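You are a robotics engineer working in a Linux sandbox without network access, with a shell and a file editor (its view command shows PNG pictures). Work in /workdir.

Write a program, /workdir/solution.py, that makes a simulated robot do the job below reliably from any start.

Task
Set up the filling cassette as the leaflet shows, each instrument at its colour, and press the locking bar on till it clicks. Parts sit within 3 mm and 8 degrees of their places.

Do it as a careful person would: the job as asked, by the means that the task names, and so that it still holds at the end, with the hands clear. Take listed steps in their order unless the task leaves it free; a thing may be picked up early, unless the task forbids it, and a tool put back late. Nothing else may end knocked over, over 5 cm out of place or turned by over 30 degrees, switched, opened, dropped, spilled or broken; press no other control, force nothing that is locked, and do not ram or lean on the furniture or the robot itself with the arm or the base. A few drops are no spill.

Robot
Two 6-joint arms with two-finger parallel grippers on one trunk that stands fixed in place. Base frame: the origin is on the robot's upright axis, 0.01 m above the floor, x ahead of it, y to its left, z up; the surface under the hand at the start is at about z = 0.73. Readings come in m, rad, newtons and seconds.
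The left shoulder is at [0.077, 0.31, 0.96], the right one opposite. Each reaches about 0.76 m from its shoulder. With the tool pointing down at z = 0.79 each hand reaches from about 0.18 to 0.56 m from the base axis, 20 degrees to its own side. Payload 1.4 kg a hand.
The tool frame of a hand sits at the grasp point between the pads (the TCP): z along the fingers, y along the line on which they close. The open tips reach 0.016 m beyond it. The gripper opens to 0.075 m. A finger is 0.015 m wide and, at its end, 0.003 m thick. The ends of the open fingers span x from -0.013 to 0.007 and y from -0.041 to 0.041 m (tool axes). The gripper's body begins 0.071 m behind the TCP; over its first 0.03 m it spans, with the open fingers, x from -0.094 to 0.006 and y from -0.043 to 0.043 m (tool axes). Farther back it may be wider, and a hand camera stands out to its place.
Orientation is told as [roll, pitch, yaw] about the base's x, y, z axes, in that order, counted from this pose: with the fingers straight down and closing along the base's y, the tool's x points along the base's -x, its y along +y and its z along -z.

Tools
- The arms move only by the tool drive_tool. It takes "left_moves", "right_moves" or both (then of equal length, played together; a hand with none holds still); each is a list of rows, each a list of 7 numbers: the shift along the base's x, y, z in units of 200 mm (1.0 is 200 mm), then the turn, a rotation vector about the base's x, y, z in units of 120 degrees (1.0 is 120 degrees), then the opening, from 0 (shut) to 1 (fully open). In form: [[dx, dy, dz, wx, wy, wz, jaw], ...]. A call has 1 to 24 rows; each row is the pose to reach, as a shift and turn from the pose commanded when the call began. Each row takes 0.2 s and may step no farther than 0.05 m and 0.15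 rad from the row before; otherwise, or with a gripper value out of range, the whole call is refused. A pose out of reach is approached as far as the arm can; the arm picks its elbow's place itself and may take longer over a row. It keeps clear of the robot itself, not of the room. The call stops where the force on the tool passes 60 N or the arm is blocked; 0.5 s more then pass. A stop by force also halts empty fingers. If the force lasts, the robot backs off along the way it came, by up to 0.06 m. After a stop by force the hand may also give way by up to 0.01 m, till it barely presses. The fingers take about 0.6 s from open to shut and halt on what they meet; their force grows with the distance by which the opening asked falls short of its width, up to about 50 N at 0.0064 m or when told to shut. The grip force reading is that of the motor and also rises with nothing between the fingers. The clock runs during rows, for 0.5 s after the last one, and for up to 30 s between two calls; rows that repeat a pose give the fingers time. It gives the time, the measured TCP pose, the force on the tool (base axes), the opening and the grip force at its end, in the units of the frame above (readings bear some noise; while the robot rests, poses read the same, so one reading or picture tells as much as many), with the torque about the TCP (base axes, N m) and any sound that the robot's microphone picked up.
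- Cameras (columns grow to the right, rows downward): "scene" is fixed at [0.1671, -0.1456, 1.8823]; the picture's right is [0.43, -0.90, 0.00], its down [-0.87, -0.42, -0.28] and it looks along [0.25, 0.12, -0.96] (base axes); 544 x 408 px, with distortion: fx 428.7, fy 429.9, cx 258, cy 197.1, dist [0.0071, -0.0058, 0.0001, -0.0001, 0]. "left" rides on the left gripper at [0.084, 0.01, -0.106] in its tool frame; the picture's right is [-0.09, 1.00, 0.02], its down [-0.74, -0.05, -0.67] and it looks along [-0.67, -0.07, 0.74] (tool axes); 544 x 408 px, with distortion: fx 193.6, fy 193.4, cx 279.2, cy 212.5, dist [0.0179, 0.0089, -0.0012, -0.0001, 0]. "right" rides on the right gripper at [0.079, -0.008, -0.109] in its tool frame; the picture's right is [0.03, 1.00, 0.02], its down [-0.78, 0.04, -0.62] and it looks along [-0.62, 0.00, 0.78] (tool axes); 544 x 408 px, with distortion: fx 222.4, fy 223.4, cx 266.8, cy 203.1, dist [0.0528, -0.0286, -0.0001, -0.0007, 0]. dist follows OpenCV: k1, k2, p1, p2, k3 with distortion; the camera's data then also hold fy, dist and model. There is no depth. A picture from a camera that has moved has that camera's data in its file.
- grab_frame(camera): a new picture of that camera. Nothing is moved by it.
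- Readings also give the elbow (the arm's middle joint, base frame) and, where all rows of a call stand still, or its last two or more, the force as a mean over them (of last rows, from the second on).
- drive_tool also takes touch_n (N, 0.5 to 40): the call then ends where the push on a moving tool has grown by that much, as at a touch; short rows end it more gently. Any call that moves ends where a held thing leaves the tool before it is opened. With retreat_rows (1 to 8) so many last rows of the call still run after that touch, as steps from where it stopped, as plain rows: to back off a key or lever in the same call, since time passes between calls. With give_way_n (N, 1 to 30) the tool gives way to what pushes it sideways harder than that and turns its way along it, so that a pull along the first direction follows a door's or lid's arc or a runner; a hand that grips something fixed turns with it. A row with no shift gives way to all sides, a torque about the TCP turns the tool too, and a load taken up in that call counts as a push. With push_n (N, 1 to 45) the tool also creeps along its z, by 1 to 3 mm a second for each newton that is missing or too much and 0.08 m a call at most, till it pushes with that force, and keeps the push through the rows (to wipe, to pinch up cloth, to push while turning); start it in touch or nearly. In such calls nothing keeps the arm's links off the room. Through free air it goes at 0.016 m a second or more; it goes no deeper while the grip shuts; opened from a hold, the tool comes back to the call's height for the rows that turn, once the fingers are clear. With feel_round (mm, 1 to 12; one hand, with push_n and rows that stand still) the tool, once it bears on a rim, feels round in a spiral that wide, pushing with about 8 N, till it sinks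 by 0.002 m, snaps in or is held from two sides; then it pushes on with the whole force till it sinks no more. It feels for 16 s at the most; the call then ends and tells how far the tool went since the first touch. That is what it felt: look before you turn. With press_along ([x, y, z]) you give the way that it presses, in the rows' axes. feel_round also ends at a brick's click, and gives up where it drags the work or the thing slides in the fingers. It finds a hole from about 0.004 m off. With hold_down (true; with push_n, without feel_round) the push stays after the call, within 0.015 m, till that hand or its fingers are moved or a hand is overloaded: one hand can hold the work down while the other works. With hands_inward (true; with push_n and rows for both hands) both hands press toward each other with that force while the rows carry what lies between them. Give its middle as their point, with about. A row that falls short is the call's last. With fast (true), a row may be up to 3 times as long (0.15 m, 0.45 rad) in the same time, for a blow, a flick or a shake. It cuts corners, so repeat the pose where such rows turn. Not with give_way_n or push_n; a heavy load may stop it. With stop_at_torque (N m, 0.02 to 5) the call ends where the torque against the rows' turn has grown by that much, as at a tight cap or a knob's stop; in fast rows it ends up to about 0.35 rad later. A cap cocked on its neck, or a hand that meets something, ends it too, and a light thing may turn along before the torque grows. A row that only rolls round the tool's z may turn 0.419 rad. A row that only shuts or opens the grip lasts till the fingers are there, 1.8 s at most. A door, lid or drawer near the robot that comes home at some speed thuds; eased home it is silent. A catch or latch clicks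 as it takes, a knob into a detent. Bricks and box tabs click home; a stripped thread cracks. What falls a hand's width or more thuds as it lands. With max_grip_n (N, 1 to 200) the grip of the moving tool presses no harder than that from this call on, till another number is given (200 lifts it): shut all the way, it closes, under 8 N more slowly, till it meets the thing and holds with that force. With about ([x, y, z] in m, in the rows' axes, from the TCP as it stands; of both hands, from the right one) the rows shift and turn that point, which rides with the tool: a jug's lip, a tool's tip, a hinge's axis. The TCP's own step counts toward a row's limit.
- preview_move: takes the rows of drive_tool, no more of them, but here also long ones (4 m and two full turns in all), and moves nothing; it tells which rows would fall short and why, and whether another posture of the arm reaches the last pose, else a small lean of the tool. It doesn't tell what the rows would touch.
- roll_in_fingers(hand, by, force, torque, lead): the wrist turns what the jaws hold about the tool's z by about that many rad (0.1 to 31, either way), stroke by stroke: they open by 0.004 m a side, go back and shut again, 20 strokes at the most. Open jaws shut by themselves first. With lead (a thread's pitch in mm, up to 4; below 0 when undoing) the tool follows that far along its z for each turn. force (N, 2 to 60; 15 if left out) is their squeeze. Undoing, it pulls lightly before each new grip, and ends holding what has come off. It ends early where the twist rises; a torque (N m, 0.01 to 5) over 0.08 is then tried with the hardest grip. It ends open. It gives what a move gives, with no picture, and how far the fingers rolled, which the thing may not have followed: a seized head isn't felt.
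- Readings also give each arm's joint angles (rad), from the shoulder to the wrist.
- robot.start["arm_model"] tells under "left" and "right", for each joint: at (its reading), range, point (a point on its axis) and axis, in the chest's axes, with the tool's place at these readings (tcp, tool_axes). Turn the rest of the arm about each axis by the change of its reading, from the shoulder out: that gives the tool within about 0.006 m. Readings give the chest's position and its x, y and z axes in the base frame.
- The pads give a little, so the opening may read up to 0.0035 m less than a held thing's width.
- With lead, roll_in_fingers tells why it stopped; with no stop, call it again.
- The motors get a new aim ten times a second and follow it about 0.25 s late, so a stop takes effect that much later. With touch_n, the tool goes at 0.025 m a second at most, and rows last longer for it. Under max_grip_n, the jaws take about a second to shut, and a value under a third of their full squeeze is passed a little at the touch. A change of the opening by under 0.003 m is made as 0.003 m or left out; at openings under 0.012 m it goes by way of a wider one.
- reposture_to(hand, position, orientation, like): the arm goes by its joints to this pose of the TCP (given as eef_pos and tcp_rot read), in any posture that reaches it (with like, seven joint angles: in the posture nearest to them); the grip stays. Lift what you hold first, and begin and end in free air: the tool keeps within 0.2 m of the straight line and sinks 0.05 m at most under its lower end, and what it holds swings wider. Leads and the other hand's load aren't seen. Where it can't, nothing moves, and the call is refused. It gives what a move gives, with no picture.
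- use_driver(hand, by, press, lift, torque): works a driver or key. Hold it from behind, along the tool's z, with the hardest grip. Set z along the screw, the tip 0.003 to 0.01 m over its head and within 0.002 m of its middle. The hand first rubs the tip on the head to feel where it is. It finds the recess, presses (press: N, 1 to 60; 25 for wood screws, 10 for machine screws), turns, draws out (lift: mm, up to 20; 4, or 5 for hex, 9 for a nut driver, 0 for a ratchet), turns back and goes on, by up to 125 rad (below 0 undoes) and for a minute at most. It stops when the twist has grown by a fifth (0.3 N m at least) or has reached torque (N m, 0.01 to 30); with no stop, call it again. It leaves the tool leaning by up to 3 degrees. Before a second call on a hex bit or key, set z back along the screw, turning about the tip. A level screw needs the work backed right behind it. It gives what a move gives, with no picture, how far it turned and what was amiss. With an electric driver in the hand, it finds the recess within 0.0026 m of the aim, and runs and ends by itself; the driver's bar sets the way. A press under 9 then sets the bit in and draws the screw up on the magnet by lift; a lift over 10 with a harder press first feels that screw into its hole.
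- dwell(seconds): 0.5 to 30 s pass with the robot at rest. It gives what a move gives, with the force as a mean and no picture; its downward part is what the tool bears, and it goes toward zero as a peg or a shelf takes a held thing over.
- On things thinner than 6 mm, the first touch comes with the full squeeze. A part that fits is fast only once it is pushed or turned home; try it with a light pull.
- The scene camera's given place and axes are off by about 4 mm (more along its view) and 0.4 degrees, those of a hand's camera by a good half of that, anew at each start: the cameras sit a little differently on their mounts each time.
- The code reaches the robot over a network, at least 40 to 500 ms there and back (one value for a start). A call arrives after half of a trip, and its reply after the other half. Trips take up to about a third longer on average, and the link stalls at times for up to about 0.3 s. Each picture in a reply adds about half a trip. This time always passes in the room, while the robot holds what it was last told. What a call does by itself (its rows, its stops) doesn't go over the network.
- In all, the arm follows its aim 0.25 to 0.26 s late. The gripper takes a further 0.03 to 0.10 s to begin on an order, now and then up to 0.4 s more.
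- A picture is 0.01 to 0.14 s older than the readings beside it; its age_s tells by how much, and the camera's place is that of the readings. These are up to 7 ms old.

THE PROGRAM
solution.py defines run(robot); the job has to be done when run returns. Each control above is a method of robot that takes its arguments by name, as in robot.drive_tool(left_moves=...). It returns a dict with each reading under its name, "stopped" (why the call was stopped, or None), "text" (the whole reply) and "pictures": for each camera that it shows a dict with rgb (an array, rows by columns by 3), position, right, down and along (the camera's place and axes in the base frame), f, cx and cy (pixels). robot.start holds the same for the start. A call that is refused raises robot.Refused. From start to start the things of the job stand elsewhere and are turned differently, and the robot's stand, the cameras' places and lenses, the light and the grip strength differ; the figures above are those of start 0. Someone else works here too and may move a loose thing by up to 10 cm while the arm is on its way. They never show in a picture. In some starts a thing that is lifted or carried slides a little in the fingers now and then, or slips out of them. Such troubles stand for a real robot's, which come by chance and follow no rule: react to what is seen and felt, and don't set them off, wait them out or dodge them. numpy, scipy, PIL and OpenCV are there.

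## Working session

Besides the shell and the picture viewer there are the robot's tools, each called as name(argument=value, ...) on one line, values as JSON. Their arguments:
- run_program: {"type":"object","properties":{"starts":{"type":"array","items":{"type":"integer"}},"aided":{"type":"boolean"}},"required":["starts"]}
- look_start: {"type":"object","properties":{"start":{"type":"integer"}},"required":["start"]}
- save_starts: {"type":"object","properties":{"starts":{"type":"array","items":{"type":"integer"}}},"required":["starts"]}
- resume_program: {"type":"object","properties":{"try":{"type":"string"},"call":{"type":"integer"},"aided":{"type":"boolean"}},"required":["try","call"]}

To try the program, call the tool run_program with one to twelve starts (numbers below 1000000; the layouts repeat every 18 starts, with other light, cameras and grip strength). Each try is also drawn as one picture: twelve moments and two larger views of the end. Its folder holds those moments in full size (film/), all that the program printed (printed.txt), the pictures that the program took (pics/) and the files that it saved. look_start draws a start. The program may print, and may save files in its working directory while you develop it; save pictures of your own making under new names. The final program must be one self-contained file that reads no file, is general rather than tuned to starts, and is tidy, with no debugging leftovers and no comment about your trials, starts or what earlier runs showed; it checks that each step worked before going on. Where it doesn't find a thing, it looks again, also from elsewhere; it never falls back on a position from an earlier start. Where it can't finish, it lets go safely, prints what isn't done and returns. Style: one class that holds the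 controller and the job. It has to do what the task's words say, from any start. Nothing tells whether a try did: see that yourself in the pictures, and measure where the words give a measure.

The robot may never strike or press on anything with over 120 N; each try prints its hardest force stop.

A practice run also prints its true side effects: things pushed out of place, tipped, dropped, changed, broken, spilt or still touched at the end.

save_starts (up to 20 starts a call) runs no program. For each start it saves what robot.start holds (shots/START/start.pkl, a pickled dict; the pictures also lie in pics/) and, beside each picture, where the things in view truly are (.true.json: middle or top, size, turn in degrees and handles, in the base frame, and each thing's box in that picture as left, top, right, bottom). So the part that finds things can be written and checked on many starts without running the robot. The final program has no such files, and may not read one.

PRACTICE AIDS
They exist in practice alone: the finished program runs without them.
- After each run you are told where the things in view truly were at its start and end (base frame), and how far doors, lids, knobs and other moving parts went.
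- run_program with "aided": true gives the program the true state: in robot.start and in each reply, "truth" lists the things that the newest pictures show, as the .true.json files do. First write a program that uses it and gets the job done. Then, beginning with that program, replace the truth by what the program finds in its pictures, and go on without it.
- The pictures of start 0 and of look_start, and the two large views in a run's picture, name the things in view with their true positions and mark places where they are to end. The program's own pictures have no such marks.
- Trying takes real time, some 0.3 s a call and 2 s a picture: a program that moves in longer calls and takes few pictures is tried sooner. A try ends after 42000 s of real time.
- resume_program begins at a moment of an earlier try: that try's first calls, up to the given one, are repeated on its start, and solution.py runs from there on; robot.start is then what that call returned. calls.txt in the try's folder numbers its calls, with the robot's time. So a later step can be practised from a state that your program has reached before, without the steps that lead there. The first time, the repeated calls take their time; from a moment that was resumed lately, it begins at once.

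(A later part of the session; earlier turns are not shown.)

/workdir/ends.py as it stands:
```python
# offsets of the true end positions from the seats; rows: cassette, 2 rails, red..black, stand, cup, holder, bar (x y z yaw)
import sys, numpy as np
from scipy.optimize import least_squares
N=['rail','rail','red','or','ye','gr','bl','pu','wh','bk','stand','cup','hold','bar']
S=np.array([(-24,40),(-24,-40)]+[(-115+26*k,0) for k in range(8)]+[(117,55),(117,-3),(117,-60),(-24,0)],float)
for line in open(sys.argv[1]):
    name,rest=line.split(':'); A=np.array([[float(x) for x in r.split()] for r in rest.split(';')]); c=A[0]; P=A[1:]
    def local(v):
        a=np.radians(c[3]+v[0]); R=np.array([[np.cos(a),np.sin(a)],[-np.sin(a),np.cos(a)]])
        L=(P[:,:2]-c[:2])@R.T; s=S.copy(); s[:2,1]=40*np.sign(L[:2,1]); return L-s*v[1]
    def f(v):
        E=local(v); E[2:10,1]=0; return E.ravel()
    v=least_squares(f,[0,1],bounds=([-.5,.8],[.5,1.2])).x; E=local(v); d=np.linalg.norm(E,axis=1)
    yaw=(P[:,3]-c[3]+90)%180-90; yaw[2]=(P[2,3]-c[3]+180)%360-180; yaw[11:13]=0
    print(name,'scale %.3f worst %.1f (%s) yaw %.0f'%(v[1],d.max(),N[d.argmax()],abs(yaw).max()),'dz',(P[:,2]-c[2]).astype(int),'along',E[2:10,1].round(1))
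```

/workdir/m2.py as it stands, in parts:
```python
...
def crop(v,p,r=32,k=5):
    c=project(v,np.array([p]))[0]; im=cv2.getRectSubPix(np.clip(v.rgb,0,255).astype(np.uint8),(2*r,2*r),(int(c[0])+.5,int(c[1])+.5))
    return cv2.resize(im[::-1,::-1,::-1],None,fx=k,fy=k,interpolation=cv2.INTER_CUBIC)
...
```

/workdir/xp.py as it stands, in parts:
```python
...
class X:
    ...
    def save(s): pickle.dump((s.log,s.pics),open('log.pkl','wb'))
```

run_program(starts=[70,71,72,73,74,75,76,77,78,79,80,81])

```text
start 70: the program ran to its end; ended at 897 s after 492 calls; force stops 0; side effects: none; picture: runs/035_start70/film.png
truly, at the start (base frame, m): filling cassette middle [0.393, -0.106, 0.753], turned -88.0 degrees; silicone rail middle [0.305, -0.424, 0.751], turned 91.0 degrees; silicone rail middle [0.347, -0.399, 0.751], turned 93.0 degrees; red mirror middle [0.378, 0.154, 0.756], turned -91.0 degrees; orange explorer middle [0.382, 0.275, 0.756], turned 89.0 degrees; yellow pocket probe middle [0.377, 0.093, 0.756], turned -91.0 degrees; green excavator middle [0.382, 0.306, 0.756], turned -91.0 degrees; blue plugger middle [0.38, 0.215, 0.756], turned -91.0 degrees; purple burnisher middle [0.378, 0.123, 0.756], turned -91.0 degrees; white liner applicator middle [0.381, 0.246, 0.756], turned 89.0 degrees; black composite paddle middle [0.379, 0.183, 0.756], turned -91.0 degrees; red bur stand middle [0.441, -0.352, 0.76], turned 92.0 degrees; liner cup middle [0.458, -0.422, 0.755], turned -148.0 degrees; pellet holder middle [0.448, -0.476, 0.758], turned 180.0 degrees; locking bar middle [0.396, -0.434, 0.751], turned 94.0 degrees; cream fittings tray middle [0.388, -0.421, 0.739], turned -87.0 degrees
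truly, at the end (base frame, m): filling cassette middle [0.393, -0.106, 0.753], turned -88.0 degrees; silicone rail middle [0.35, -0.082, 0.751], turned 92.0 degrees; silicone rail middle [0.434, -0.079, 0.751], turned 92.0 degrees; red mirror middle [0.389, 0.016, 0.756], turned -88.0 degrees; orange explorer middle [0.39, -0.012, 0.756], turned 92.0 degrees; yellow pocket probe middle [0.391, -0.039, 0.756], turned -88.0 degrees; green excavator middle [0.392, -0.066, 0.756], turned -88.0 degrees; blue plugger middle [0.392, -0.094, 0.756], turned -88.0 degrees; purple burnisher middle [0.393, -0.121, 0.756], turned -88.0 degrees; white liner applicator middle [0.394, -0.149, 0.756], turned 92.0 degrees; black composite paddle middle [0.394, -0.177, 0.756], turned -88.0 degrees; red bur stand middle [0.455, -0.227, 0.761], turned -88.0 degrees; liner cup middle [0.394, -0.23, 0.755], turned -70.0 degrees; pellet holder middle [0.334, -0.232, 0.759], turned -102.0 degrees; locking bar middle [0.392, -0.081, 0.773], turned 92.0 degrees; cream fittings tray middle [0.388, -0.421, 0.739], turned -87.0 degrees
The cassette is set up, and the locking bar has clicked.

start 71: the program ran to its end; ended at 851 s after 461 calls; force stops 0; side effects: none; picture: runs/035_start71/film.png
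truly, at the start (base frame, m): filling cassette middle [0.468, -0.118, 0.768], turned -85.0 degrees; silicone rail middle [0.429, -0.41, 0.767], turned 102.0 degrees; silicone rail middle [0.478, -0.425, 0.767], turned 93.0 degrees; red mirror middle [0.449, 0.17, 0.772], turned -95.0 degrees; orange explorer middle [0.457, 0.258, 0.772], turned -95.0 degrees; yellow pocket probe middle [0.445, 0.109, 0.772], turned -95.0 degrees; green excavator middle [0.463, 0.319, 0.772], turned -95.0 degrees; blue plugger middle [0.455, 0.229, 0.772], turned -95.0 degrees; purple burnisher middle [0.46, 0.288, 0.772], turned 85.0 degrees; white liner applicator middle [0.447, 0.14, 0.772], turned 85.0 degrees; black composite paddle middle [0.452, 0.199, 0.772], turned -95.0 degrees; red bur stand middle [0.559, -0.34, 0.776], turned 87.0 degrees; liner cup middle [0.574, -0.389, 0.771], turned -20.0 degrees; pellet holder middle [0.56, -0.497, 0.774], turned -76.0 degrees; locking bar middle [0.509, -0.414, 0.767], turned 96.0 degrees; cream fittings tray middle [0.494, -0.415, 0.756], turned -84.0 degrees
truly, at the end (base frame, m): filling cassette middle [0.468, -0.118, 0.768], turned -85.0 degrees; silicone rail middle [0.425, -0.096, 0.766], turned 95.0 degrees; silicone rail middle [0.508, -0.089, 0.766], turned 95.0 degrees; red mirror middle [0.458, 0.002, 0.771], turned -85.0 degrees; orange explorer middle [0.462, -0.026, 0.771], turned -85.0 degrees; yellow pocket probe middle [0.463, -0.053, 0.771], turned -85.0 degrees; green excavator middle [0.465, -0.079, 0.771], turned -85.0 degrees; blue plugger middle [0.466, -0.107, 0.771], turned -85.0 degrees; purple burnisher middle [0.469, -0.132, 0.771], turned 95.0 degrees; white liner applicator middle [0.471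, -0.159, 0.772], turned 95.0 degrees; black composite paddle middle [0.474, -0.186, 0.771], turned -85.0 degrees; red bur stand middle [0.535, -0.234, 0.776], turned 95.0 degrees; liner cup middle [0.475, -0.238, 0.771], turned 62.0 degrees; pellet holder middle [0.416, -0.243, 0.774], turned -8.0 degrees; locking bar middle [0.466, -0.093, 0.788], turned 95.0 degrees; cream fittings tray middle [0.494, -0.415, 0.756], turned -84.0 degrees
The cassette is set up, and the locking bar has clicked.

start 72: the program ran to its end; ended at 918 s after 494 calls; force stops 0; side effects: none; picture: runs/035_start72/film.png
truly, at the start (base frame, m): filling cassette middle [0.468, -0.162, 0.749], turned 98.0 degrees; silicone rail middle [0.468, -0.479, 0.747], turned 89.0 degrees; silicone rail middle [0.501, -0.474, 0.747], turned 93.0 degrees; red mirror middle [0.487, 0.116, 0.752], turned -84.0 degrees; orange explorer middle [0.478, 0.206, 0.752], turned -84.0 degrees; yellow pocket probe middle [0.493, 0.056, 0.752], turned -84.0 degrees; green excavator middle [0.471, 0.266, 0.752], turned -84.0 degrees; blue plugger middle [0.481, 0.176, 0.752], turned -84.0 degrees; purple burnisher middle [0.49, 0.086, 0.752], turned -84.0 degrees; white liner applicator middle [0.475, 0.235, 0.752], turned -84.0 degrees; black composite paddle middle [0.484, 0.145, 0.752], turned -84.0 degrees; red bur stand middle [0.608, -0.372, 0.756], turned 10.0 degrees; liner cup middle [0.587, -0.458, 0.751], turned -168.0 degrees; pellet holder middle [0.626, -0.559, 0.754], turned -9.0 degrees; locking bar middle [0.546, -0.482, 0.747], turned 99.0 degrees; cream fittings tray middle [0.531, -0.472, 0.736], turned -87.0 degrees
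truly, at the end (base frame, m): filling cassette middle [0.47, -0.161, 0.749], turned 98.0 degrees; silicone rail middle [0.514, -0.18, 0.747], turned 98.0 degrees; silicone rail middle [0.432, -0.192, 0.747], turned 98.0 degrees; red mirror middle [0.486, -0.279, 0.752], turned 98.0 degrees; orange explorer middle [0.482, -0.252, 0.752], turned -82.0 degrees; yellow pocket probe middle [0.479, -0.226, 0.752], turned -82.0 degrees; green excavator middle [0.474, -0.2, 0.752], turned -82.0 degrees; blue plugger middle [0.472, -0.172, 0.752], turned -82.0 degrees; purple burnisher middle [0.466, -0.146, 0.752], turned -82.0 degrees; white liner applicator middle [0.464, -0.119, 0.752], turned -82.0 degrees; black composite paddle middle [0.461, -0.092, 0.752], turned -82.0 degrees; red bur stand middle [0.396, -0.048, 0.756], turned 98.0 degrees; liner cup middle [0.456, -0.04, 0.751], turned -71.0 degrees; pellet holder middle [0.515, -0.032, 0.755], turned 73.0 degrees; locking bar middle [0.473, -0.186, 0.768], turned 98.0 degrees; cream fittings tray middle [0.531, -0.472, 0.736], turned -87.0 degrees
The cassette is set up, and the locking bar has clicked.

start 73: the program ran to its end; ended at 875 s after 477 calls; force stops 0; side effects: none; picture: runs/035_start73/film.png
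truly, at the start (base frame, m): filling cassette middle [0.45, 0.002, 0.751], turned -86.0 degrees; silicone rail middle [0.385, -0.34, 0.749], turned 97.0 degrees; silicone rail middle [0.416, -0.331, 0.749], turned -79.0 degrees; red mirror middle [0.427, 0.271, 0.754], turned -79.0 degrees; orange explorer middle [0.41, 0.362, 0.754], turned -79.0 degrees; yellow pocket probe middle [0.439, 0.211, 0.754], turned -79.0 degrees; green excavator middle [0.399, 0.421, 0.754], turned -79.0 degrees; blue plugger middle [0.416, 0.332, 0.754], turned -79.0 degrees; purple burnisher middle [0.433, 0.241, 0.754], turned -79.0 degrees; white liner applicator middle [0.405, 0.391, 0.754], turned -79.0 degrees; black composite paddle middle [0.422, 0.301, 0.754], turned -79.0 degrees; red bur stand middle [0.515, -0.25, 0.758], turned 154.0 degrees; liner cup middle [0.506, -0.304, 0.753], turned 144.0 degrees; pellet holder middle [0.529, -0.395, 0.756], turned 120.0 degrees; locking bar middle [0.471, -0.321, 0.749], turned 95.0 degrees; cream fittings tray middle [0.455, -0.322, 0.738], turned -85.0 degrees
truly, at the end (base frame, m): filling cassette middle [0.451, 0.002, 0.751], turned -86.0 degrees; silicone rail middle [0.407, 0.025, 0.749], turned 94.0 degrees; silicone rail middle [0.491, 0.031, 0.749], turned -86.0 degrees; red mirror middle [0.44, 0.124, 0.754], turned -86.0 degrees; orange explorer middle [0.443, 0.097, 0.754], turned -86.0 degrees; yellow pocket probe middle [0.446, 0.069, 0.754], turned -86.0 degrees; green excavator middle [0.446, 0.041, 0.754], turned -86.0 degrees; blue plugger middle [0.449, 0.015, 0.754], turned -86.0 degrees; purple burnisher middle [0.451, -0.013, 0.754], turned -86.0 degrees; white liner applicator middle [0.454,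 -0.041, 0.754], turned -86.0 degrees; black composite paddle middle [0.454, -0.067, 0.754], turned -86.0 degrees; red bur stand middle [0.518, -0.117, 0.758], turned -85.0 degrees; liner cup middle [0.456, -0.121, 0.753], turned -152.0 degrees; pellet holder middle [0.396, -0.125, 0.757], turned -175.0 degrees; locking bar middle [0.449, 0.027, 0.771], turned 94.0 degrees; grey drying tray middle [0.419, 0.316, 0.746], turned -79.0 degrees
The cassette is set up, and the locking bar has clicked.

start 74: the program ran to its end; ended at 723 s after 427 calls; force stops 0; side effects: none; picture: runs/035_start74/film.png
truly, at the start (base frame, m): filling cassette middle [0.469, 0.002, 0.753], turned -80.0 degrees; silicone rail middle [0.466, -0.325, 0.752], turned 108.0 degrees; silicone rail middle [0.507, -0.329, 0.752], turned 116.0 degrees; red mirror middle [0.457, 0.268, 0.756], turned -103.0 degrees; orange explorer middle [0.475, 0.347, 0.756], turned -103.0 degrees; yellow pocket probe middle [0.446, 0.216, 0.756], turned -103.0 degrees; green excavator middle [0.487, 0.399, 0.756], turned -103.0 degrees; blue plugger middle [0.469, 0.321, 0.756], turned -103.0 degrees; purple burnisher middle [0.451, 0.242, 0.756], turned -103.0 degrees; white liner applicator middle [0.481, 0.372, 0.756], turned -103.0 degrees; black composite paddle middle [0.463, 0.294, 0.756], turned -103.0 degrees; red bur stand middle [0.563, -0.217, 0.761], turned -148.0 degrees; liner cup middle [0.566, -0.283, 0.756], turned 128.0 degrees; pellet holder middle [0.605, -0.368, 0.759], turned -99.0 degrees; locking bar middle [0.535, -0.305, 0.752], turned 111.0 degrees; grey drying tray middle [0.466, 0.307, 0.749], turned -103.0 degrees
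truly, at the end (base frame, m): filling cassette middle [0.469, 0.004, 0.753], turned -81.0 degrees; silicone rail middle [0.428, 0.02, 0.752], turned 99.0 degrees; silicone rail middle [0.502, 0.032, 0.752], turned 99.0 degrees; red mirror middle [0.45, 0.109, 0.756], turned -81.0 degrees; orange explorer middle [0.455, 0.086, 0.756], turned -81.0 degrees; yellow pocket probe middle [0.459, 0.061, 0.756], turned -81.0 degrees; green excavator middle [0.462, 0.038, 0.756], turned -81.0 degrees; blue plugger middle [0.466, 0.013, 0.756], turned -81.0 degrees; purple burnisher middle [0.47, -0.01, 0.756], turned -81.0 degrees; white liner applicator middle [0.475, -0.034, 0.756], turned -81.0 degrees; black composite paddle middle [0.479, -0.057, 0.756], turned -81.0 degrees; red bur stand middle [0.537, -0.095, 0.76], turned -81.0 degrees; liner cup middle [0.484, -0.104, 0.755], turned -150.0 degrees; pellet holder middle [0.431, -0.112, 0.759], turned -18.0 degrees; locking bar middle [0.465, 0.026, 0.771], turned 99.0 degrees; cream fittings tray middle [0.52, -0.311, 0.742], turned -69.0 degrees
The cassette is set up, and the locking bar has clicked.

start 75: the program ran to its end; ended at 689 s after 412 calls; force stops 0; side effects: none; picture: runs/035_start75/film.png
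truly, at the start (base frame, m): filling cassette middle [0.394, -0.124, 0.752], turned -91.0 degrees; silicone rail middle [0.289, -0.443, 0.75], turned 96.0 degrees; silicone rail middle [0.339, -0.434, 0.75], turned 101.0 degrees; red mirror middle [0.373, 0.153, 0.755], turned -84.0 degrees; orange explorer middle [0.363, 0.245, 0.755], turned -84.0 degrees; yellow pocket probe middle [0.38, 0.094, 0.755], turned -84.0 degrees; green excavator middle [0.357, 0.305, 0.755], turned -84.0 degrees; blue plugger middle [0.367, 0.215, 0.755], turned -84.0 degrees; purple burnisher middle [0.377, 0.124, 0.755], turned -84.0 degrees; white liner applicator middle [0.36, 0.275, 0.755], turned -84.0 degrees; black composite paddle middle [0.37, 0.184, 0.755], turned -84.0 degrees; red bur stand middle [0.438, -0.378, 0.76], turned 85.0 degrees; liner cup middle [0.429, -0.441, 0.754], turned 169.0 degrees; pellet holder middle [0.423, -0.504, 0.758], turned -104.0 degrees; locking bar middle [0.385, -0.448, 0.75], turned 92.0 degrees; cream fittings tray middle [0.371, -0.445, 0.739], turned -86.0 degrees
truly, at the end (base frame, m): filling cassette middle [0.394, -0.124, 0.752], turned -91.0 degrees; silicone rail middle [0.352, -0.098, 0.75], turned 89.0 degrees; silicone rail middle [0.436, -0.099, 0.75], turned 89.0 degrees; red mirror middle [0.396, -0.003, 0.755], turned -91.0 degrees; orange explorer middle [0.395, -0.03, 0.755], turned -91.0 degrees; yellow pocket probe middle [0.395, -0.057, 0.755], turned -91.0 degrees; green excavator middle [0.395, -0.085, 0.755], turned -91.0 degrees; blue plugger middle [0.394, -0.112, 0.755], turned -91.0 degrees; purple burnisher middle [0.393, -0.139, 0.755], turned -91.0 degrees; white liner applicator middle [0.394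, -0.168, 0.755], turned -91.0 degrees; black composite paddle middle [0.392, -0.195, 0.755], turned -91.0 degrees; red bur stand middle [0.449, -0.248, 0.76], turned -91.0 degrees; liner cup middle [0.388, -0.247, 0.754], turned -118.0 degrees; pellet holder middle [0.328, -0.245, 0.758], turned -31.0 degrees; locking bar middle [0.394, -0.099, 0.772], turned 89.0 degrees; cream fittings tray middle [0.371, -0.445, 0.739], turned -86.0 degrees
The cassette is set up, and the locking bar has clicked.

start 76: the program ran to its end; ended at 954 s after 476 calls; force stops 0; side effects: none; picture: runs/035_start76/film.png
truly, at the start (base frame, m): filling cassette middle [0.505, -0.053, 0.76], turned -94.0 degrees; silicone rail middle [0.497, -0.378, 0.759], turned 106.0 degrees; silicone rail middle [0.534, -0.392, 0.759], turned -76.0 degrees; red mirror middle [0.51, 0.2, 0.763], turned -98.0 degrees; orange explorer middle [0.522, 0.283, 0.763], turned -98.0 degrees; yellow pocket probe middle [0.503, 0.145, 0.763], turned -98.0 degrees; green excavator middle [0.529, 0.337, 0.763], turned -98.0 degrees; blue plugger middle [0.518, 0.255, 0.763], turned -98.0 degrees; purple burnisher middle [0.514, 0.227, 0.763], turned 82.0 degrees; white liner applicator middle [0.526, 0.31, 0.763], turned -98.0 degrees; black composite paddle middle [0.507, 0.172, 0.763], turned 82.0 degrees; red bur stand middle [0.589, -0.282, 0.768], turned 37.0 degrees; liner cup middle [0.612, -0.35, 0.763], turned -16.0 degrees; pellet holder middle [0.66, -0.398, 0.766], turned -108.0 degrees; locking bar middle [0.574, -0.369, 0.759], turned 109.0 degrees; cream fittings tray middle [0.563, -0.367, 0.749], turned -73.0 degrees
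truly, at the end (base frame, m): filling cassette middle [0.505, -0.053, 0.76], turned -94.0 degrees; silicone rail middle [0.468, -0.027, 0.759], turned 86.0 degrees; silicone rail middle [0.545, -0.031, 0.759], turned -94.0 degrees; red mirror middle [0.511, 0.059, 0.763], turned -93.0 degrees; orange explorer middle [0.511, 0.034, 0.763], turned -94.0 degrees; yellow pocket probe middle [0.51, 0.009, 0.763], turned -94.0 degrees; green excavator middle [0.507, -0.017, 0.763], turned -94.0 degrees; blue plugger middle [0.505, -0.041, 0.763], turned -94.0 degrees; purple burnisher middle [0.503, -0.067, 0.763], turned 86.0 degrees; white liner applicator middle [0.504, -0.091, 0.763], turned -94.0 degrees; black composite paddle middle [0.5, -0.116, 0.763], turned 86.0 degrees; red bur stand middle [0.551, -0.169, 0.767], turned 86.0 degrees; liner cup middle [0.495, -0.164, 0.763], turned 56.0 degrees; pellet holder middle [0.441, -0.161, 0.766], turned -52.0 degrees; locking bar middle [0.507, -0.029, 0.779], turned 86.0 degrees; cream fittings tray middle [0.563, -0.367, 0.749], turned -73.0 degrees
The cassette is set up, and the locking bar has clicked.

start 77: the program ran to its end; ended at 790 s after 449 calls; force stops 0; side effects: none; picture: runs/035_start77/film.png
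truly, at the start (base frame, m): filling cassette middle [0.414, 0.006, 0.761], turned -87.0 degrees; silicone rail middle [0.347, -0.31, 0.759], turned 95.0 degrees; silicone rail middle [0.394, -0.318, 0.759], turned -80.0 degrees; red mirror middle [0.45, 0.264, 0.765], turned -89.0 degrees; orange explorer middle [0.448, 0.354, 0.765], turned -89.0 degrees; yellow pocket probe middle [0.452, 0.204, 0.765], turned -89.0 degrees; green excavator middle [0.447, 0.413, 0.765], turned -89.0 degrees; blue plugger middle [0.451, 0.234, 0.765], turned -89.0 degrees; purple burnisher middle [0.449, 0.324, 0.765], turned -89.0 degrees; white liner applicator middle [0.448, 0.383, 0.765], turned -89.0 degrees; black composite paddle middle [0.45, 0.293, 0.765], turned -89.0 degrees; red bur stand middle [0.513, -0.244, 0.769], turned -58.0 degrees; liner cup middle [0.516, -0.322, 0.763], turned 93.0 degrees; pellet holder middle [0.534, -0.367, 0.767], turned 61.0 degrees; locking bar middle [0.465, -0.305, 0.757], turned 92.0 degrees; cream fittings tray middle [0.445, -0.309, 0.748], turned -84.0 degrees
truly, at the end (base frame, m): filling cassette middle [0.414, 0.006, 0.761], turned -87.0 degrees; silicone rail middle [0.371, 0.029, 0.759], turned 93.0 degrees; silicone rail middle [0.454, 0.033, 0.759], turned -87.0 degrees; red mirror middle [0.407, 0.126, 0.764], turned -87.0 degrees; orange explorer middle [0.408, 0.099, 0.764], turned -87.0 degrees; yellow pocket probe middle [0.411, 0.072, 0.764], turned -87.0 degrees; green excavator middle [0.412, 0.045, 0.764], turned -87.0 degrees; blue plugger middle [0.412, 0.018, 0.764], turned -87.0 degrees; purple burnisher middle [0.413, -0.008, 0.764], turned -87.0 degrees; white liner applicator middle [0.417,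 -0.036, 0.764], turned -87.0 degrees; black composite paddle middle [0.416, -0.062, 0.764], turned -87.0 degrees; red bur stand middle [0.477, -0.112, 0.769], turned 93.0 degrees; liner cup middle [0.417, -0.115, 0.764], turned 155.0 degrees; pellet holder middle [0.358, -0.118, 0.767], turned 123.0 degrees; locking bar middle [0.412, 0.031, 0.781], turned 93.0 degrees; cream fittings tray middle [0.445, -0.309, 0.748], turned -84.0 degrees
The cassette is set up, and the locking bar has clicked.

start 78: the program ran to its end; ended at 1012 s after 524 calls; force stops 0; side effects: none; picture: runs/035_start78/film.png
truly, at the start (base frame, m): filling cassette middle [0.527, -0.026, 0.761], turned -83.0 degrees; silicone rail middle [0.463, -0.393, 0.759], turned 100.0 degrees; silicone rail middle [0.494, -0.381, 0.759], turned 98.0 degrees; red mirror middle [0.499, 0.244, 0.764], turned -92.0 degrees; orange explorer middle [0.504, 0.335, 0.764], turned -92.0 degrees; yellow pocket probe middle [0.498, 0.184, 0.764], turned -92.0 degrees; green excavator middle [0.506, 0.395, 0.764], turned -92.0 degrees; blue plugger middle [0.503, 0.305, 0.764], turned -92.0 degrees; purple burnisher middle [0.505, 0.364, 0.764], turned 88.0 degrees; white liner applicator middle [0.499, 0.214, 0.764], turned 88.0 degrees; black composite paddle middle [0.501, 0.274, 0.764], turned -92.0 degrees; red bur stand middle [0.582, -0.289, 0.768], turned 151.0 degrees; liner cup middle [0.591, -0.36, 0.763], turned -59.0 degrees; pellet holder middle [0.616, -0.434, 0.767], turned 88.0 degrees; locking bar middle [0.54, -0.352, 0.759], turned 103.0 degrees; cream fittings tray middle [0.525, -0.366, 0.748], turned -73.0 degrees
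truly, at the end (base frame, m): filling cassette middle [0.546, -0.022, 0.761], turned -82.0 degrees; silicone rail middle [0.584, 0.009, 0.759], turned 98.0 degrees; silicone rail middle [0.501, -0.002, 0.759], turned 98.0 degrees; red mirror middle [0.53, 0.098, 0.764], turned -82.0 degrees; orange explorer middle [0.533, 0.071, 0.764], turned -82.0 degrees; yellow pocket probe middle [0.538, 0.044, 0.764], turned -82.0 degrees; green excavator middle [0.541, 0.017, 0.764], turned -82.0 degrees; blue plugger middle [0.544, -0.009, 0.764], turned -82.0 degrees; purple burnisher middle [0.549, -0.036, 0.764], turned 98.0 degrees; white liner applicator middle [0.551, -0.063, 0.764], turned 98.0 degrees; black composite paddle middle [0.554, -0.091, 0.764], turned -83.0 degrees; red bur stand middle [0.619, -0.135, 0.768], turned 98.0 degrees; liner cup middle [0.559, -0.143, 0.763], turned 7.0 degrees; pellet holder middle [0.501, -0.15, 0.767], turned 155.0 degrees; locking bar middle [0.543, 0.003, 0.78], turned 98.0 degrees; cream fittings tray middle [0.525, -0.366, 0.748], turned -73.0 degrees
The cassette is set up, and the locking bar has clicked.

start 79: the program ran to its end; ended at 875 s after 450 calls; force stops 0; side effects: none; picture: runs/035_start79/film.png
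truly, at the start (base frame, m): filling cassette middle [0.358, 0.003, 0.761], turned -87.0 degrees; silicone rail middle [0.311, -0.283, 0.759], turned 91.0 degrees; silicone rail middle [0.355, -0.279, 0.759], turned 87.0 degrees; red mirror middle [0.393, 0.281, 0.764], turned -85.0 degrees; orange explorer middle [0.396, 0.253, 0.764], turned -85.0 degrees; yellow pocket probe middle [0.398, 0.225, 0.764], turned -85.0 degrees; green excavator middle [0.381, 0.421, 0.764], turned -85.0 degrees; blue plugger middle [0.388, 0.338, 0.764], turned -85.0 degrees; purple burnisher middle [0.386, 0.366, 0.764], turned -85.0 degrees; white liner applicator middle [0.383, 0.393, 0.764], turned -85.0 degrees; black composite paddle middle [0.391, 0.309, 0.764], turned -85.0 degrees; red bur stand middle [0.456, -0.222, 0.768], turned 116.0 degrees; liner cup middle [0.442, -0.269, 0.763], turned 9.0 degrees; pellet holder middle [0.446, -0.388, 0.767], turned -39.0 degrees; locking bar middle [0.382, -0.286, 0.759], turned -94.0 degrees; cream fittings tray middle [0.385, -0.3, 0.749], turned -91.0 degrees
truly, at the end (base frame, m): filling cassette middle [0.358, 0.003, 0.761], turned -87.0 degrees; silicone rail middle [0.396, 0.028, 0.76], turned 93.0 degrees; silicone rail middle [0.318, 0.024, 0.76], turned 93.0 degrees; red mirror middle [0.351, 0.115, 0.764], turned -87.0 degrees; orange explorer middle [0.353, 0.09, 0.764], turned -87.0 degrees; yellow pocket probe middle [0.355, 0.064, 0.764], turned -87.0 degrees; green excavator middle [0.355, 0.038, 0.764], turned -87.0 degrees; blue plugger middle [0.356, 0.014, 0.764], turned -87.0 degrees; purple burnisher middle [0.358, -0.011, 0.764], turned -87.0 degrees; white liner applicator middle [0.36, -0.038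, 0.764], turned -87.0 degrees; black composite paddle middle [0.361, -0.063, 0.764], turned -87.0 degrees; red bur stand middle [0.417, -0.108, 0.768], turned -87.0 degrees; liner cup middle [0.361, -0.111, 0.764], turned 70.0 degrees; pellet holder middle [0.305, -0.115, 0.767], turned 37.0 degrees; locking bar middle [0.357, 0.026, 0.78], turned -87.0 degrees; cream fittings tray middle [0.385, -0.3, 0.749], turned -91.0 degrees
The cassette is set up, and the locking bar has clicked.

start 80: the program ran to its end; ended at 918 s after 446 calls; force stops 0; side effects: none; picture: runs/035_start80/film.png
truly, at the start (base frame, m): filling cassette middle [0.441, -0.083, 0.749], turned -84.0 degrees; silicone rail middle [0.374, -0.419, 0.747], turned -94.0 degrees; silicone rail middle [0.437, -0.398, 0.747], turned 82.0 degrees; red mirror middle [0.397, 0.192, 0.753], turned -79.0 degrees; orange explorer middle [0.38, 0.281, 0.753], turned -79.0 degrees; yellow pocket probe middle [0.41, 0.131, 0.753], turned -79.0 degrees; green excavator middle [0.368, 0.342, 0.753], turned -79.0 degrees; blue plugger middle [0.386, 0.251, 0.753], turned -79.0 degrees; purple burnisher middle [0.404, 0.162, 0.753], turned -79.0 degrees; white liner applicator middle [0.374, 0.311, 0.753], turned -79.0 degrees; black composite paddle middle [0.392, 0.221, 0.753], turned -79.0 degrees; red bur stand middle [0.53, -0.35, 0.757], turned 116.0 degrees; liner cup middle [0.519, -0.409, 0.751], turned -52.0 degrees; pellet holder middle [0.531, -0.476, 0.755], turned -56.0 degrees; locking bar middle [0.471, -0.411, 0.747], turned 84.0 degrees; cream fittings tray middle [0.454, -0.409, 0.736], turned -96.0 degrees
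truly, at the end (base frame, m): filling cassette middle [0.441, -0.083, 0.749], turned -84.0 degrees; silicone rail middle [0.396, -0.062, 0.748], turned -84.0 degrees; silicone rail middle [0.48, -0.053, 0.748], turned 96.0 degrees; red mirror middle [0.427, 0.038, 0.753], turned -84.0 degrees; orange explorer middle [0.431, 0.01, 0.753], turned -84.0 degrees; yellow pocket probe middle [0.433, -0.017, 0.753], turned -84.0 degrees; green excavator middle [0.437, -0.044, 0.753], turned -84.0 degrees; blue plugger middle [0.438, -0.071, 0.753], turned -84.0 degrees; purple burnisher middle [0.442, -0.098, 0.753], turned -84.0 degrees; white liner applicator middle [0.446, -0.126, 0.753], turned -84.0 degrees; black composite paddle middle [0.448, -0.153, 0.753], turned -84.0 degrees; red bur stand middle [0.512, -0.2, 0.757], turned 96.0 degrees; liner cup middle [0.451, -0.207, 0.752], turned 28.0 degrees; pellet holder middle [0.39, -0.212, 0.756], turned 8.0 degrees; locking bar middle [0.438, -0.058, 0.769], turned 96.0 degrees; cream fittings tray middle [0.454, -0.409, 0.736], turned -96.0 degrees
The cassette is set up, and the locking bar has clicked.

start 81: the program ran to its end; ended at 848 s after 486 calls; force stops 0; side effects: none; picture: runs/035_start81/film.png
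truly, at the start (base frame, m): filling cassette middle [0.494, -0.132, 0.753], turned -95.0 degrees; silicone rail middle [0.435, -0.427, 0.752], turned 90.0 degrees; silicone rail middle [0.49, -0.421, 0.752], turned 87.0 degrees; red mirror middle [0.498, 0.126, 0.756], turned -87.0 degrees; orange explorer middle [0.492, 0.266, 0.756], turned -87.0 degrees; yellow pocket probe middle [0.502, 0.07, 0.756], turned -87.0 degrees; green excavator middle [0.495, 0.21, 0.756], turned -87.0 degrees; blue plugger middle [0.496, 0.182, 0.756], turned -87.0 degrees; purple burnisher middle [0.5, 0.098, 0.756], turned -87.0 degrees; white liner applicator middle [0.493, 0.237, 0.756], turned -87.0 degrees; black composite paddle middle [0.498, 0.153, 0.756], turned -87.0 degrees; red bur stand middle [0.594, -0.361, 0.761], turned 99.0 degrees; liner cup middle [0.596, -0.449, 0.756], turned 13.0 degrees; pellet holder middle [0.57, -0.399, 0.759], turned 164.0 degrees; locking bar middle [0.523, -0.413, 0.752], turned -95.0 degrees; grey drying tray middle [0.497, 0.167, 0.749], turned -87.0 degrees
truly, at the end (base frame, m): filling cassette middle [0.494, -0.132, 0.753], turned -95.0 degrees; silicone rail middle [0.458, -0.105, 0.752], turned 85.0 degrees; silicone rail middle [0.535, -0.112, 0.752], turned 85.0 degrees; red mirror middle [0.505, -0.021, 0.756], turned -96.0 degrees; orange explorer middle [0.502, -0.046, 0.756], turned -95.0 degrees; yellow pocket probe middle [0.498, -0.071, 0.756], turned -95.0 degrees; green excavator middle [0.497, -0.096, 0.756], turned -95.0 degrees; blue plugger middle [0.495, -0.121, 0.756], turned -95.0 degrees; purple burnisher middle [0.492, -0.146, 0.756], turned -95.0 degrees; white liner applicator middle [0.491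, -0.171, 0.756], turned -95.0 degrees; black composite paddle middle [0.487, -0.197, 0.756], turned -95.0 degrees; red bur stand middle [0.537, -0.25, 0.76], turned 85.0 degrees; liner cup middle [0.481, -0.244, 0.755], turned 82.0 degrees; pellet holder middle [0.425, -0.24, 0.759], turned 174.0 degrees; locking bar middle [0.496, -0.109, 0.772], turned -95.0 degrees; cream fittings tray middle [0.516, -0.423, 0.742], turned -93.0 degrees
The cassette is set up, and the locking bar has clicked.
```

```bash
cd /workdir && cat > e35.txt <<'E'
70: 393 -106 753 -88;350 -82 751 92;434 -79 751 92;389 16 756 -88;390 -12 756 92;391 -39 756 -88;392 -66 756 -88;392 -94 756 -88;393 -121 756 -88;394 -149 756 92;394 -177 756 -88;455 -227 761 -88;394 -230 755 -70;334 -232 759 -102;392 -81 773 92
71: 468 -118 768 -85;425 -96 766 95;508 -89 766 95;458 2 771 -85;462 -26 771 -85;463 -53 771 -85;465 -79 771 -85;466 -107 771 -85;469 -132 771 95;471 -159 772 95;474 -186 771 -85;535 -234 776 95;475 -238 771 62;416 -243 774 -8;466 -93 788 95
72: 470 -161 749 98;514 -180 747 98;432 -192 747 98;486 -279 752 98;482 -252 752 -82;479 -226 752 -82;474 -200 752 -82;472 -172 752 -82;466 -146 752 -82;464 -119 752 -82;461 -92 752 -82;396 -48 756 98;456 -40 751 -71;515 -32 755 73;473 -186 768 98
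73: 451 2 751 -86;407 25 749 94;491 31 749 -86;440 124 754 -86;443 97 754 -86;446 69 754 -86;446 41 754 -86;449 15 754 -86;451 -13 754 -86;454 -41 754 -86;454 -67 754 -86;518 -117 758 -85;456 -121 753 -152;396 -125 757 -175;449 27 771 94
74: 469 4 753 -81;428 20 752 99;502 32 752 99;450 109 756 -81;455 86 756 -81;459 61 756 -81;462 38 756 -81;466 13 756 -81;470 -10 756 -81;475 -34 756 -81;479 -57 756 -81;537 -95 760 -81;484 -104 755 -150;431 -112 759 -18;465 26 771 99
75: 394 -124 752 -91;352 -98 750 89;436 -99 750 89;396 -3 755 -91;395 -30 755 -91;395 -57 755 -91;395 -85 755 -91;394 -112 755 -91;393 -139 755 -91;394 -168 755 -91;392 -195 755 -91;449 -248 760 -91;388 -247 754 -118;328 -245 758 -31;394 -99 772 89
76: 505 -53 760 -94;468 -27 759 86;545 -31 759 -94;511 59 763 -93;511 34 763 -94;510 9 763 -94;507 -17 763 -94;505 -41 763 -94;503 -67 763 86;504 -91 763 -94;500 -116 763 86;551 -169 767 86;495 -164 763 56;441 -161 766 -52;507 -29 779 86
77: 414 6 761 -87;371 29 759 93;454 33 759 -87;407 126 764 -87;408 99 764 -87;411 72 764 -87;412 45 764 -87;412 18 764 -87;413 -8 764 -87;417 -36 764 -87;416 -62 764 -87;477 -112 769 93;417 -115 764 155;358 -118 767 123;412 31 781 93
78: 546 -22 761 -82;584 9 759 98;501 -2 759 98;530 98 764 -82;533 71 764 -82;538 44 764 -82;541 17 764 -82;544 -9 764 -82;549 -36 764 98;551 -63 764 98;554 -91 764 -83;619 -135 768 98;559 -143 763 7;501 -150 767 155;543 3 780 98
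79: 358 3 761 -87;396 28 760 93;318 24 760 93;351 115 764 -87;353 90 764 -87;355 64 764 -87;355 38 764 -87;356 14 764 -87;358 -11 764 -87;360 -38 764 -87;361 -63 764 -87;417 -108 768 -87;361 -111 764 70;305 -115 767 37;357 26 780 -87
80: 441 -83 749 -84;396 -62 748 -84;480 -53 748 96;427 38 753 -84;431 10 753 -84;433 -17 753 -84;437 -44 753 -84;438 -71 753 -84;442 -98 753 -84;446 -126 753 -84;448 -153 753 -84;512 -200 757 96;451 -207 752 28;390 -212 756 8;438 -58 769 96
81: 494 -132 753 -95;458 -105 752 85;535 -112 752 85;505 -21 756 -96;502 -46 756 -95;498 -71 756 -95;497 -96 756 -95;495 -121 756 -95;492 -146 756 -95;491 -171 756 -95;487 -197 756 -95;537 -250 760 85;481 -244 755 82;425 -240 759 174;496 -109 772 -95
E
python3 ends.py e35.txt; ls runs/035_start78; head -5 runs/035_start78/calls.txt
```

```text
70 scale 1.058 worst 1.5 (bk) yaw 0 dz [-2 -2  3  3  3  3  3  3  3  3  8  2  6 20] along [ 0.3  0.3  0.3  0.4 -0.6 -0.5 -0.5 -1.5]
71 scale 1.034 worst 1.6 (or) yaw 0 dz [-2 -2  3  3  3  3  3  3  4  3  8  3  6 20] along [-0.1  1.6  0.3  0.2 -1.1 -0.2 -0.4  0.4]
72 scale 1.040 worst 1.9 (pu) yaw 0 dz [-2 -2  3  3  3  3  3  3  3  3  7  2  6 19] along [ 0.6  0.8  0.1  1.5 -0.5  1.9  0.1 -0.7]
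73 scale 1.057 worst 2.8 (red) yaw 1 dz [-2 -2  3  3  3  3  3  3  3  3  7  2  6 20] along [-2.6 -1.5 -0.4 -2.3 -1.1 -1.   0.  -1.7]
74 scale 0.929 worst 1.9 (red) yaw 0 dz [-1 -1  3  3  3  3  3  3  3  3  7  2  6 18] along [-1.9 -0.6 -0.7 -1.4 -1.5 -1.3 -0.2  0.1]
75 scale 1.052 worst 1.3 (wh) yaw 0 dz [-2 -2  3  3  3  3  3  3  3  3  8  2  6 20] along [-0.7 -1.1 -0.5  0.1 -0.3 -0.7  1.  -0.4]
76 scale 0.964 worst 2.0 (wh) yaw 1 dz [-1 -1  3  3  3  3  3  3  3  3  7  3  6 19] along [-0.9  0.6  1.2 -0.2 -0.7 -1.1  1.4 -1.1]
77 scale 1.037 worst 2.4 (pu) yaw 0 dz [-2 -2  3  3  3  3  3  3  3  3  8  3  6 20] along [-0.9 -1.3  0.3 -0.  -1.4 -1.7  0.9 -1.4]
78 scale 1.043 worst 1.8 (pu) yaw 1 dz [-2 -2  3  3  3  3  3  3  3  3  7  2  6 19] along [ 0.2 -0.5  0.9  0.3 -0.2  1.1 -0.5 -1.3]
79 scale 0.977 worst 1.6 (gr) yaw 0 dz [-1 -1  3  3  3  3  3  3  3  3  7  3  6 19] along [-1.3 -0.6  0.1 -1.2 -1.4 -0.7 -0.1 -0.3]
80 scale 1.057 worst 1.8 (bl) yaw 0 dz [-1 -1  4  4  4  4  4  4  4  4  8  3  7 20] along [-1.4 -0.3 -1.1  0.1 -1.7 -0.6  0.5 -0.3]
81 scale 0.970 worst 1.6 (ye) yaw 1 dz [-1 -1  3  3  3  3  3  3  3  3  7  2  6 19] along [ 0.8  0.1 -1.6 -0.3 -0.  -0.7  0.6 -1. ]
calls.txt
film
film.png
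pics
printed.txt
solution.py
1 1.9 s drive_tool
2 6.4 s drive_tool
3 6.8 s grab_frame
4 10.9 s drive_tool
5 11.3 s grab_frame
```

View /workdir/runs/035_start78/film.png

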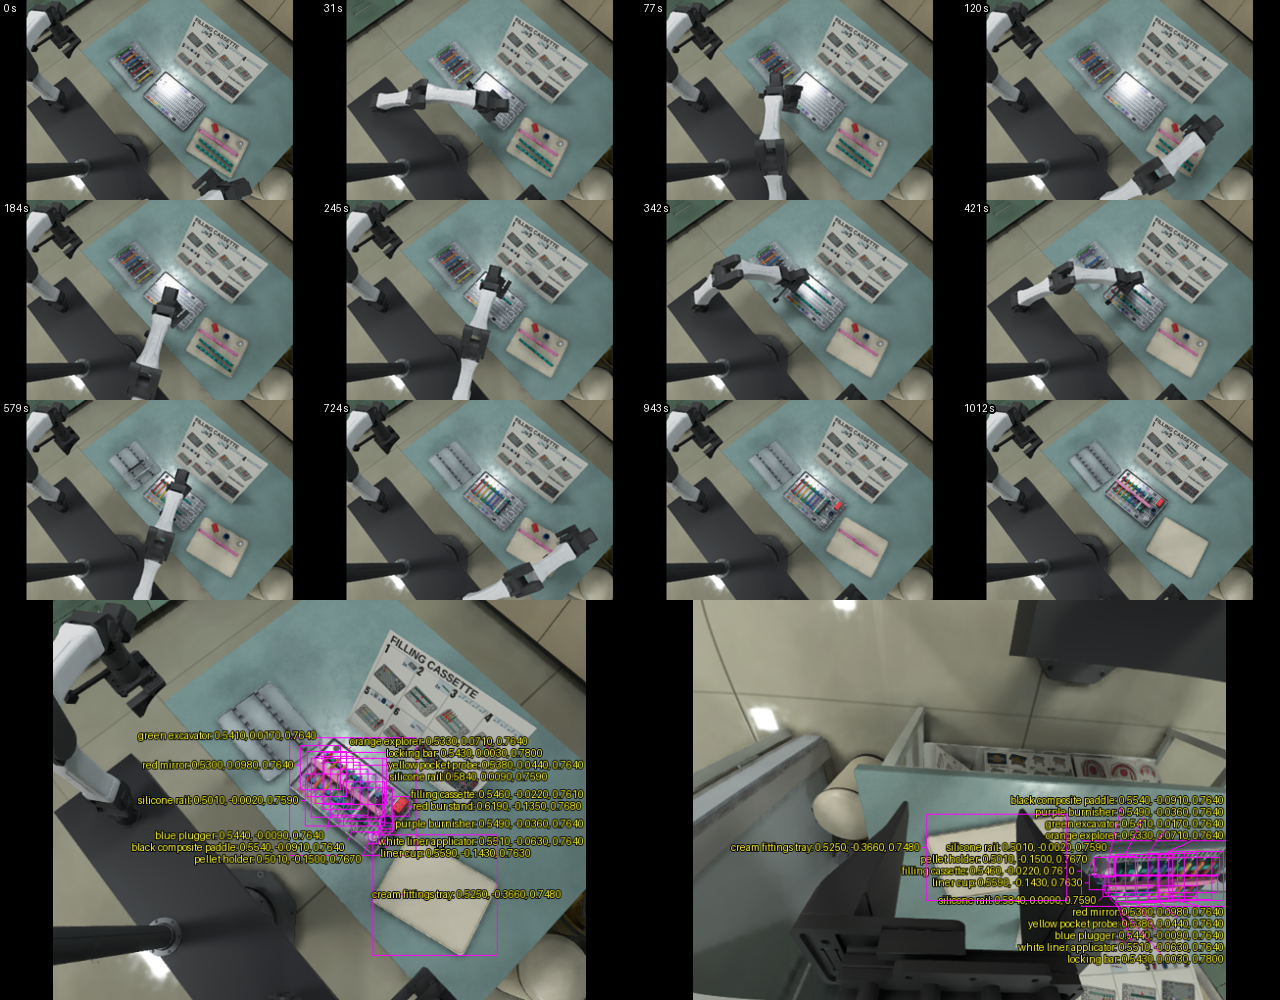

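```bash
cd /workdir && cat e23.txt e35.txt > eall.txt && python3 ends.py eall.txt | python3 -c "
import sys,re,numpy as np
A=np.array([[float(x) for x in l.split('along')[1].strip(' []\n').split()] for l in sys.stdin])
print(A.mean(0).round(2),A.mean().round(2),A.std().round(2)); print(A.mean(1).round(1))"
ls runs/035_start78/pics | wc -l; ls runs/035_start78/pics | head -4; ls runs/035_start78/film; cat runs/035_start78/pics/$(ls runs/035_start78/pics | grep json | head -1)
```

```text
[-0.67 -0.03  0.1  -0.3  -0.4  -0.5   0.45 -0.4 ] -0.22 0.91
[ 0.6 -0.4 -0.7 -0.4  0.5  0.4  0.6 -0.2 -0.2 -0.3 -0.2  0.1  0.5 -1.3
 -0.9 -0.3 -0.1 -0.7  0.  -0.7 -0.6 -0.3]
350
000_left.json
000_left.png
000_right.json
000_right.png
00_0s.png
01_31s.png
02_77s.png
03_120s.png
04_184s.png
05_245s.png
06_342s.png
07_421s.png
08_579s.png
09_724s.png
10_943s.png
11_1012s.png
{"position": [0.1536, 0.5016, 1.0701], "right": [0.143, 0.9882, 0.0537], "down": [0.8122, -0.1481, 0.5642], "along": [0.5655, -0.037, -0.8239], "f": 197.2, "cx": 266.1, "cy": 216.2, "fy": 197.5, "dist": [0.006, 0.0034, 0.0003, -0.0002, 0], "model": "radial", "age_s": 0.017}
```

```bash
cd /workdir && python3 - <<'E'
from PIL import Image, ImageDraw
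import glob
fs=sorted(glob.glob('runs/035_start78/film/*.png'))
print([Image.open(f).size for f in fs][:3])
W=Image.new('RGB',(4*330,3*300))
for i,f in enumerate(fs[:12]):
    im=Image.open(f).convert('RGB'); s=im.size[0]/544
    c=im.crop((int(215*s),int(115*s),int(380*s),int(265*s))).resize((330,300)); d=ImageDraw.Draw(c); d.text((3,3),f.split('/')[-1],fill='yellow'); d.line((30,0,30,300),fill='red');d.line((0,290,330,290),fill='red')
    W.paste(c,(i%4*330,i//4*300))
W.save('v/a.png')
E
```

```text
[(640, 400), (640, 400), (640, 400)]
```

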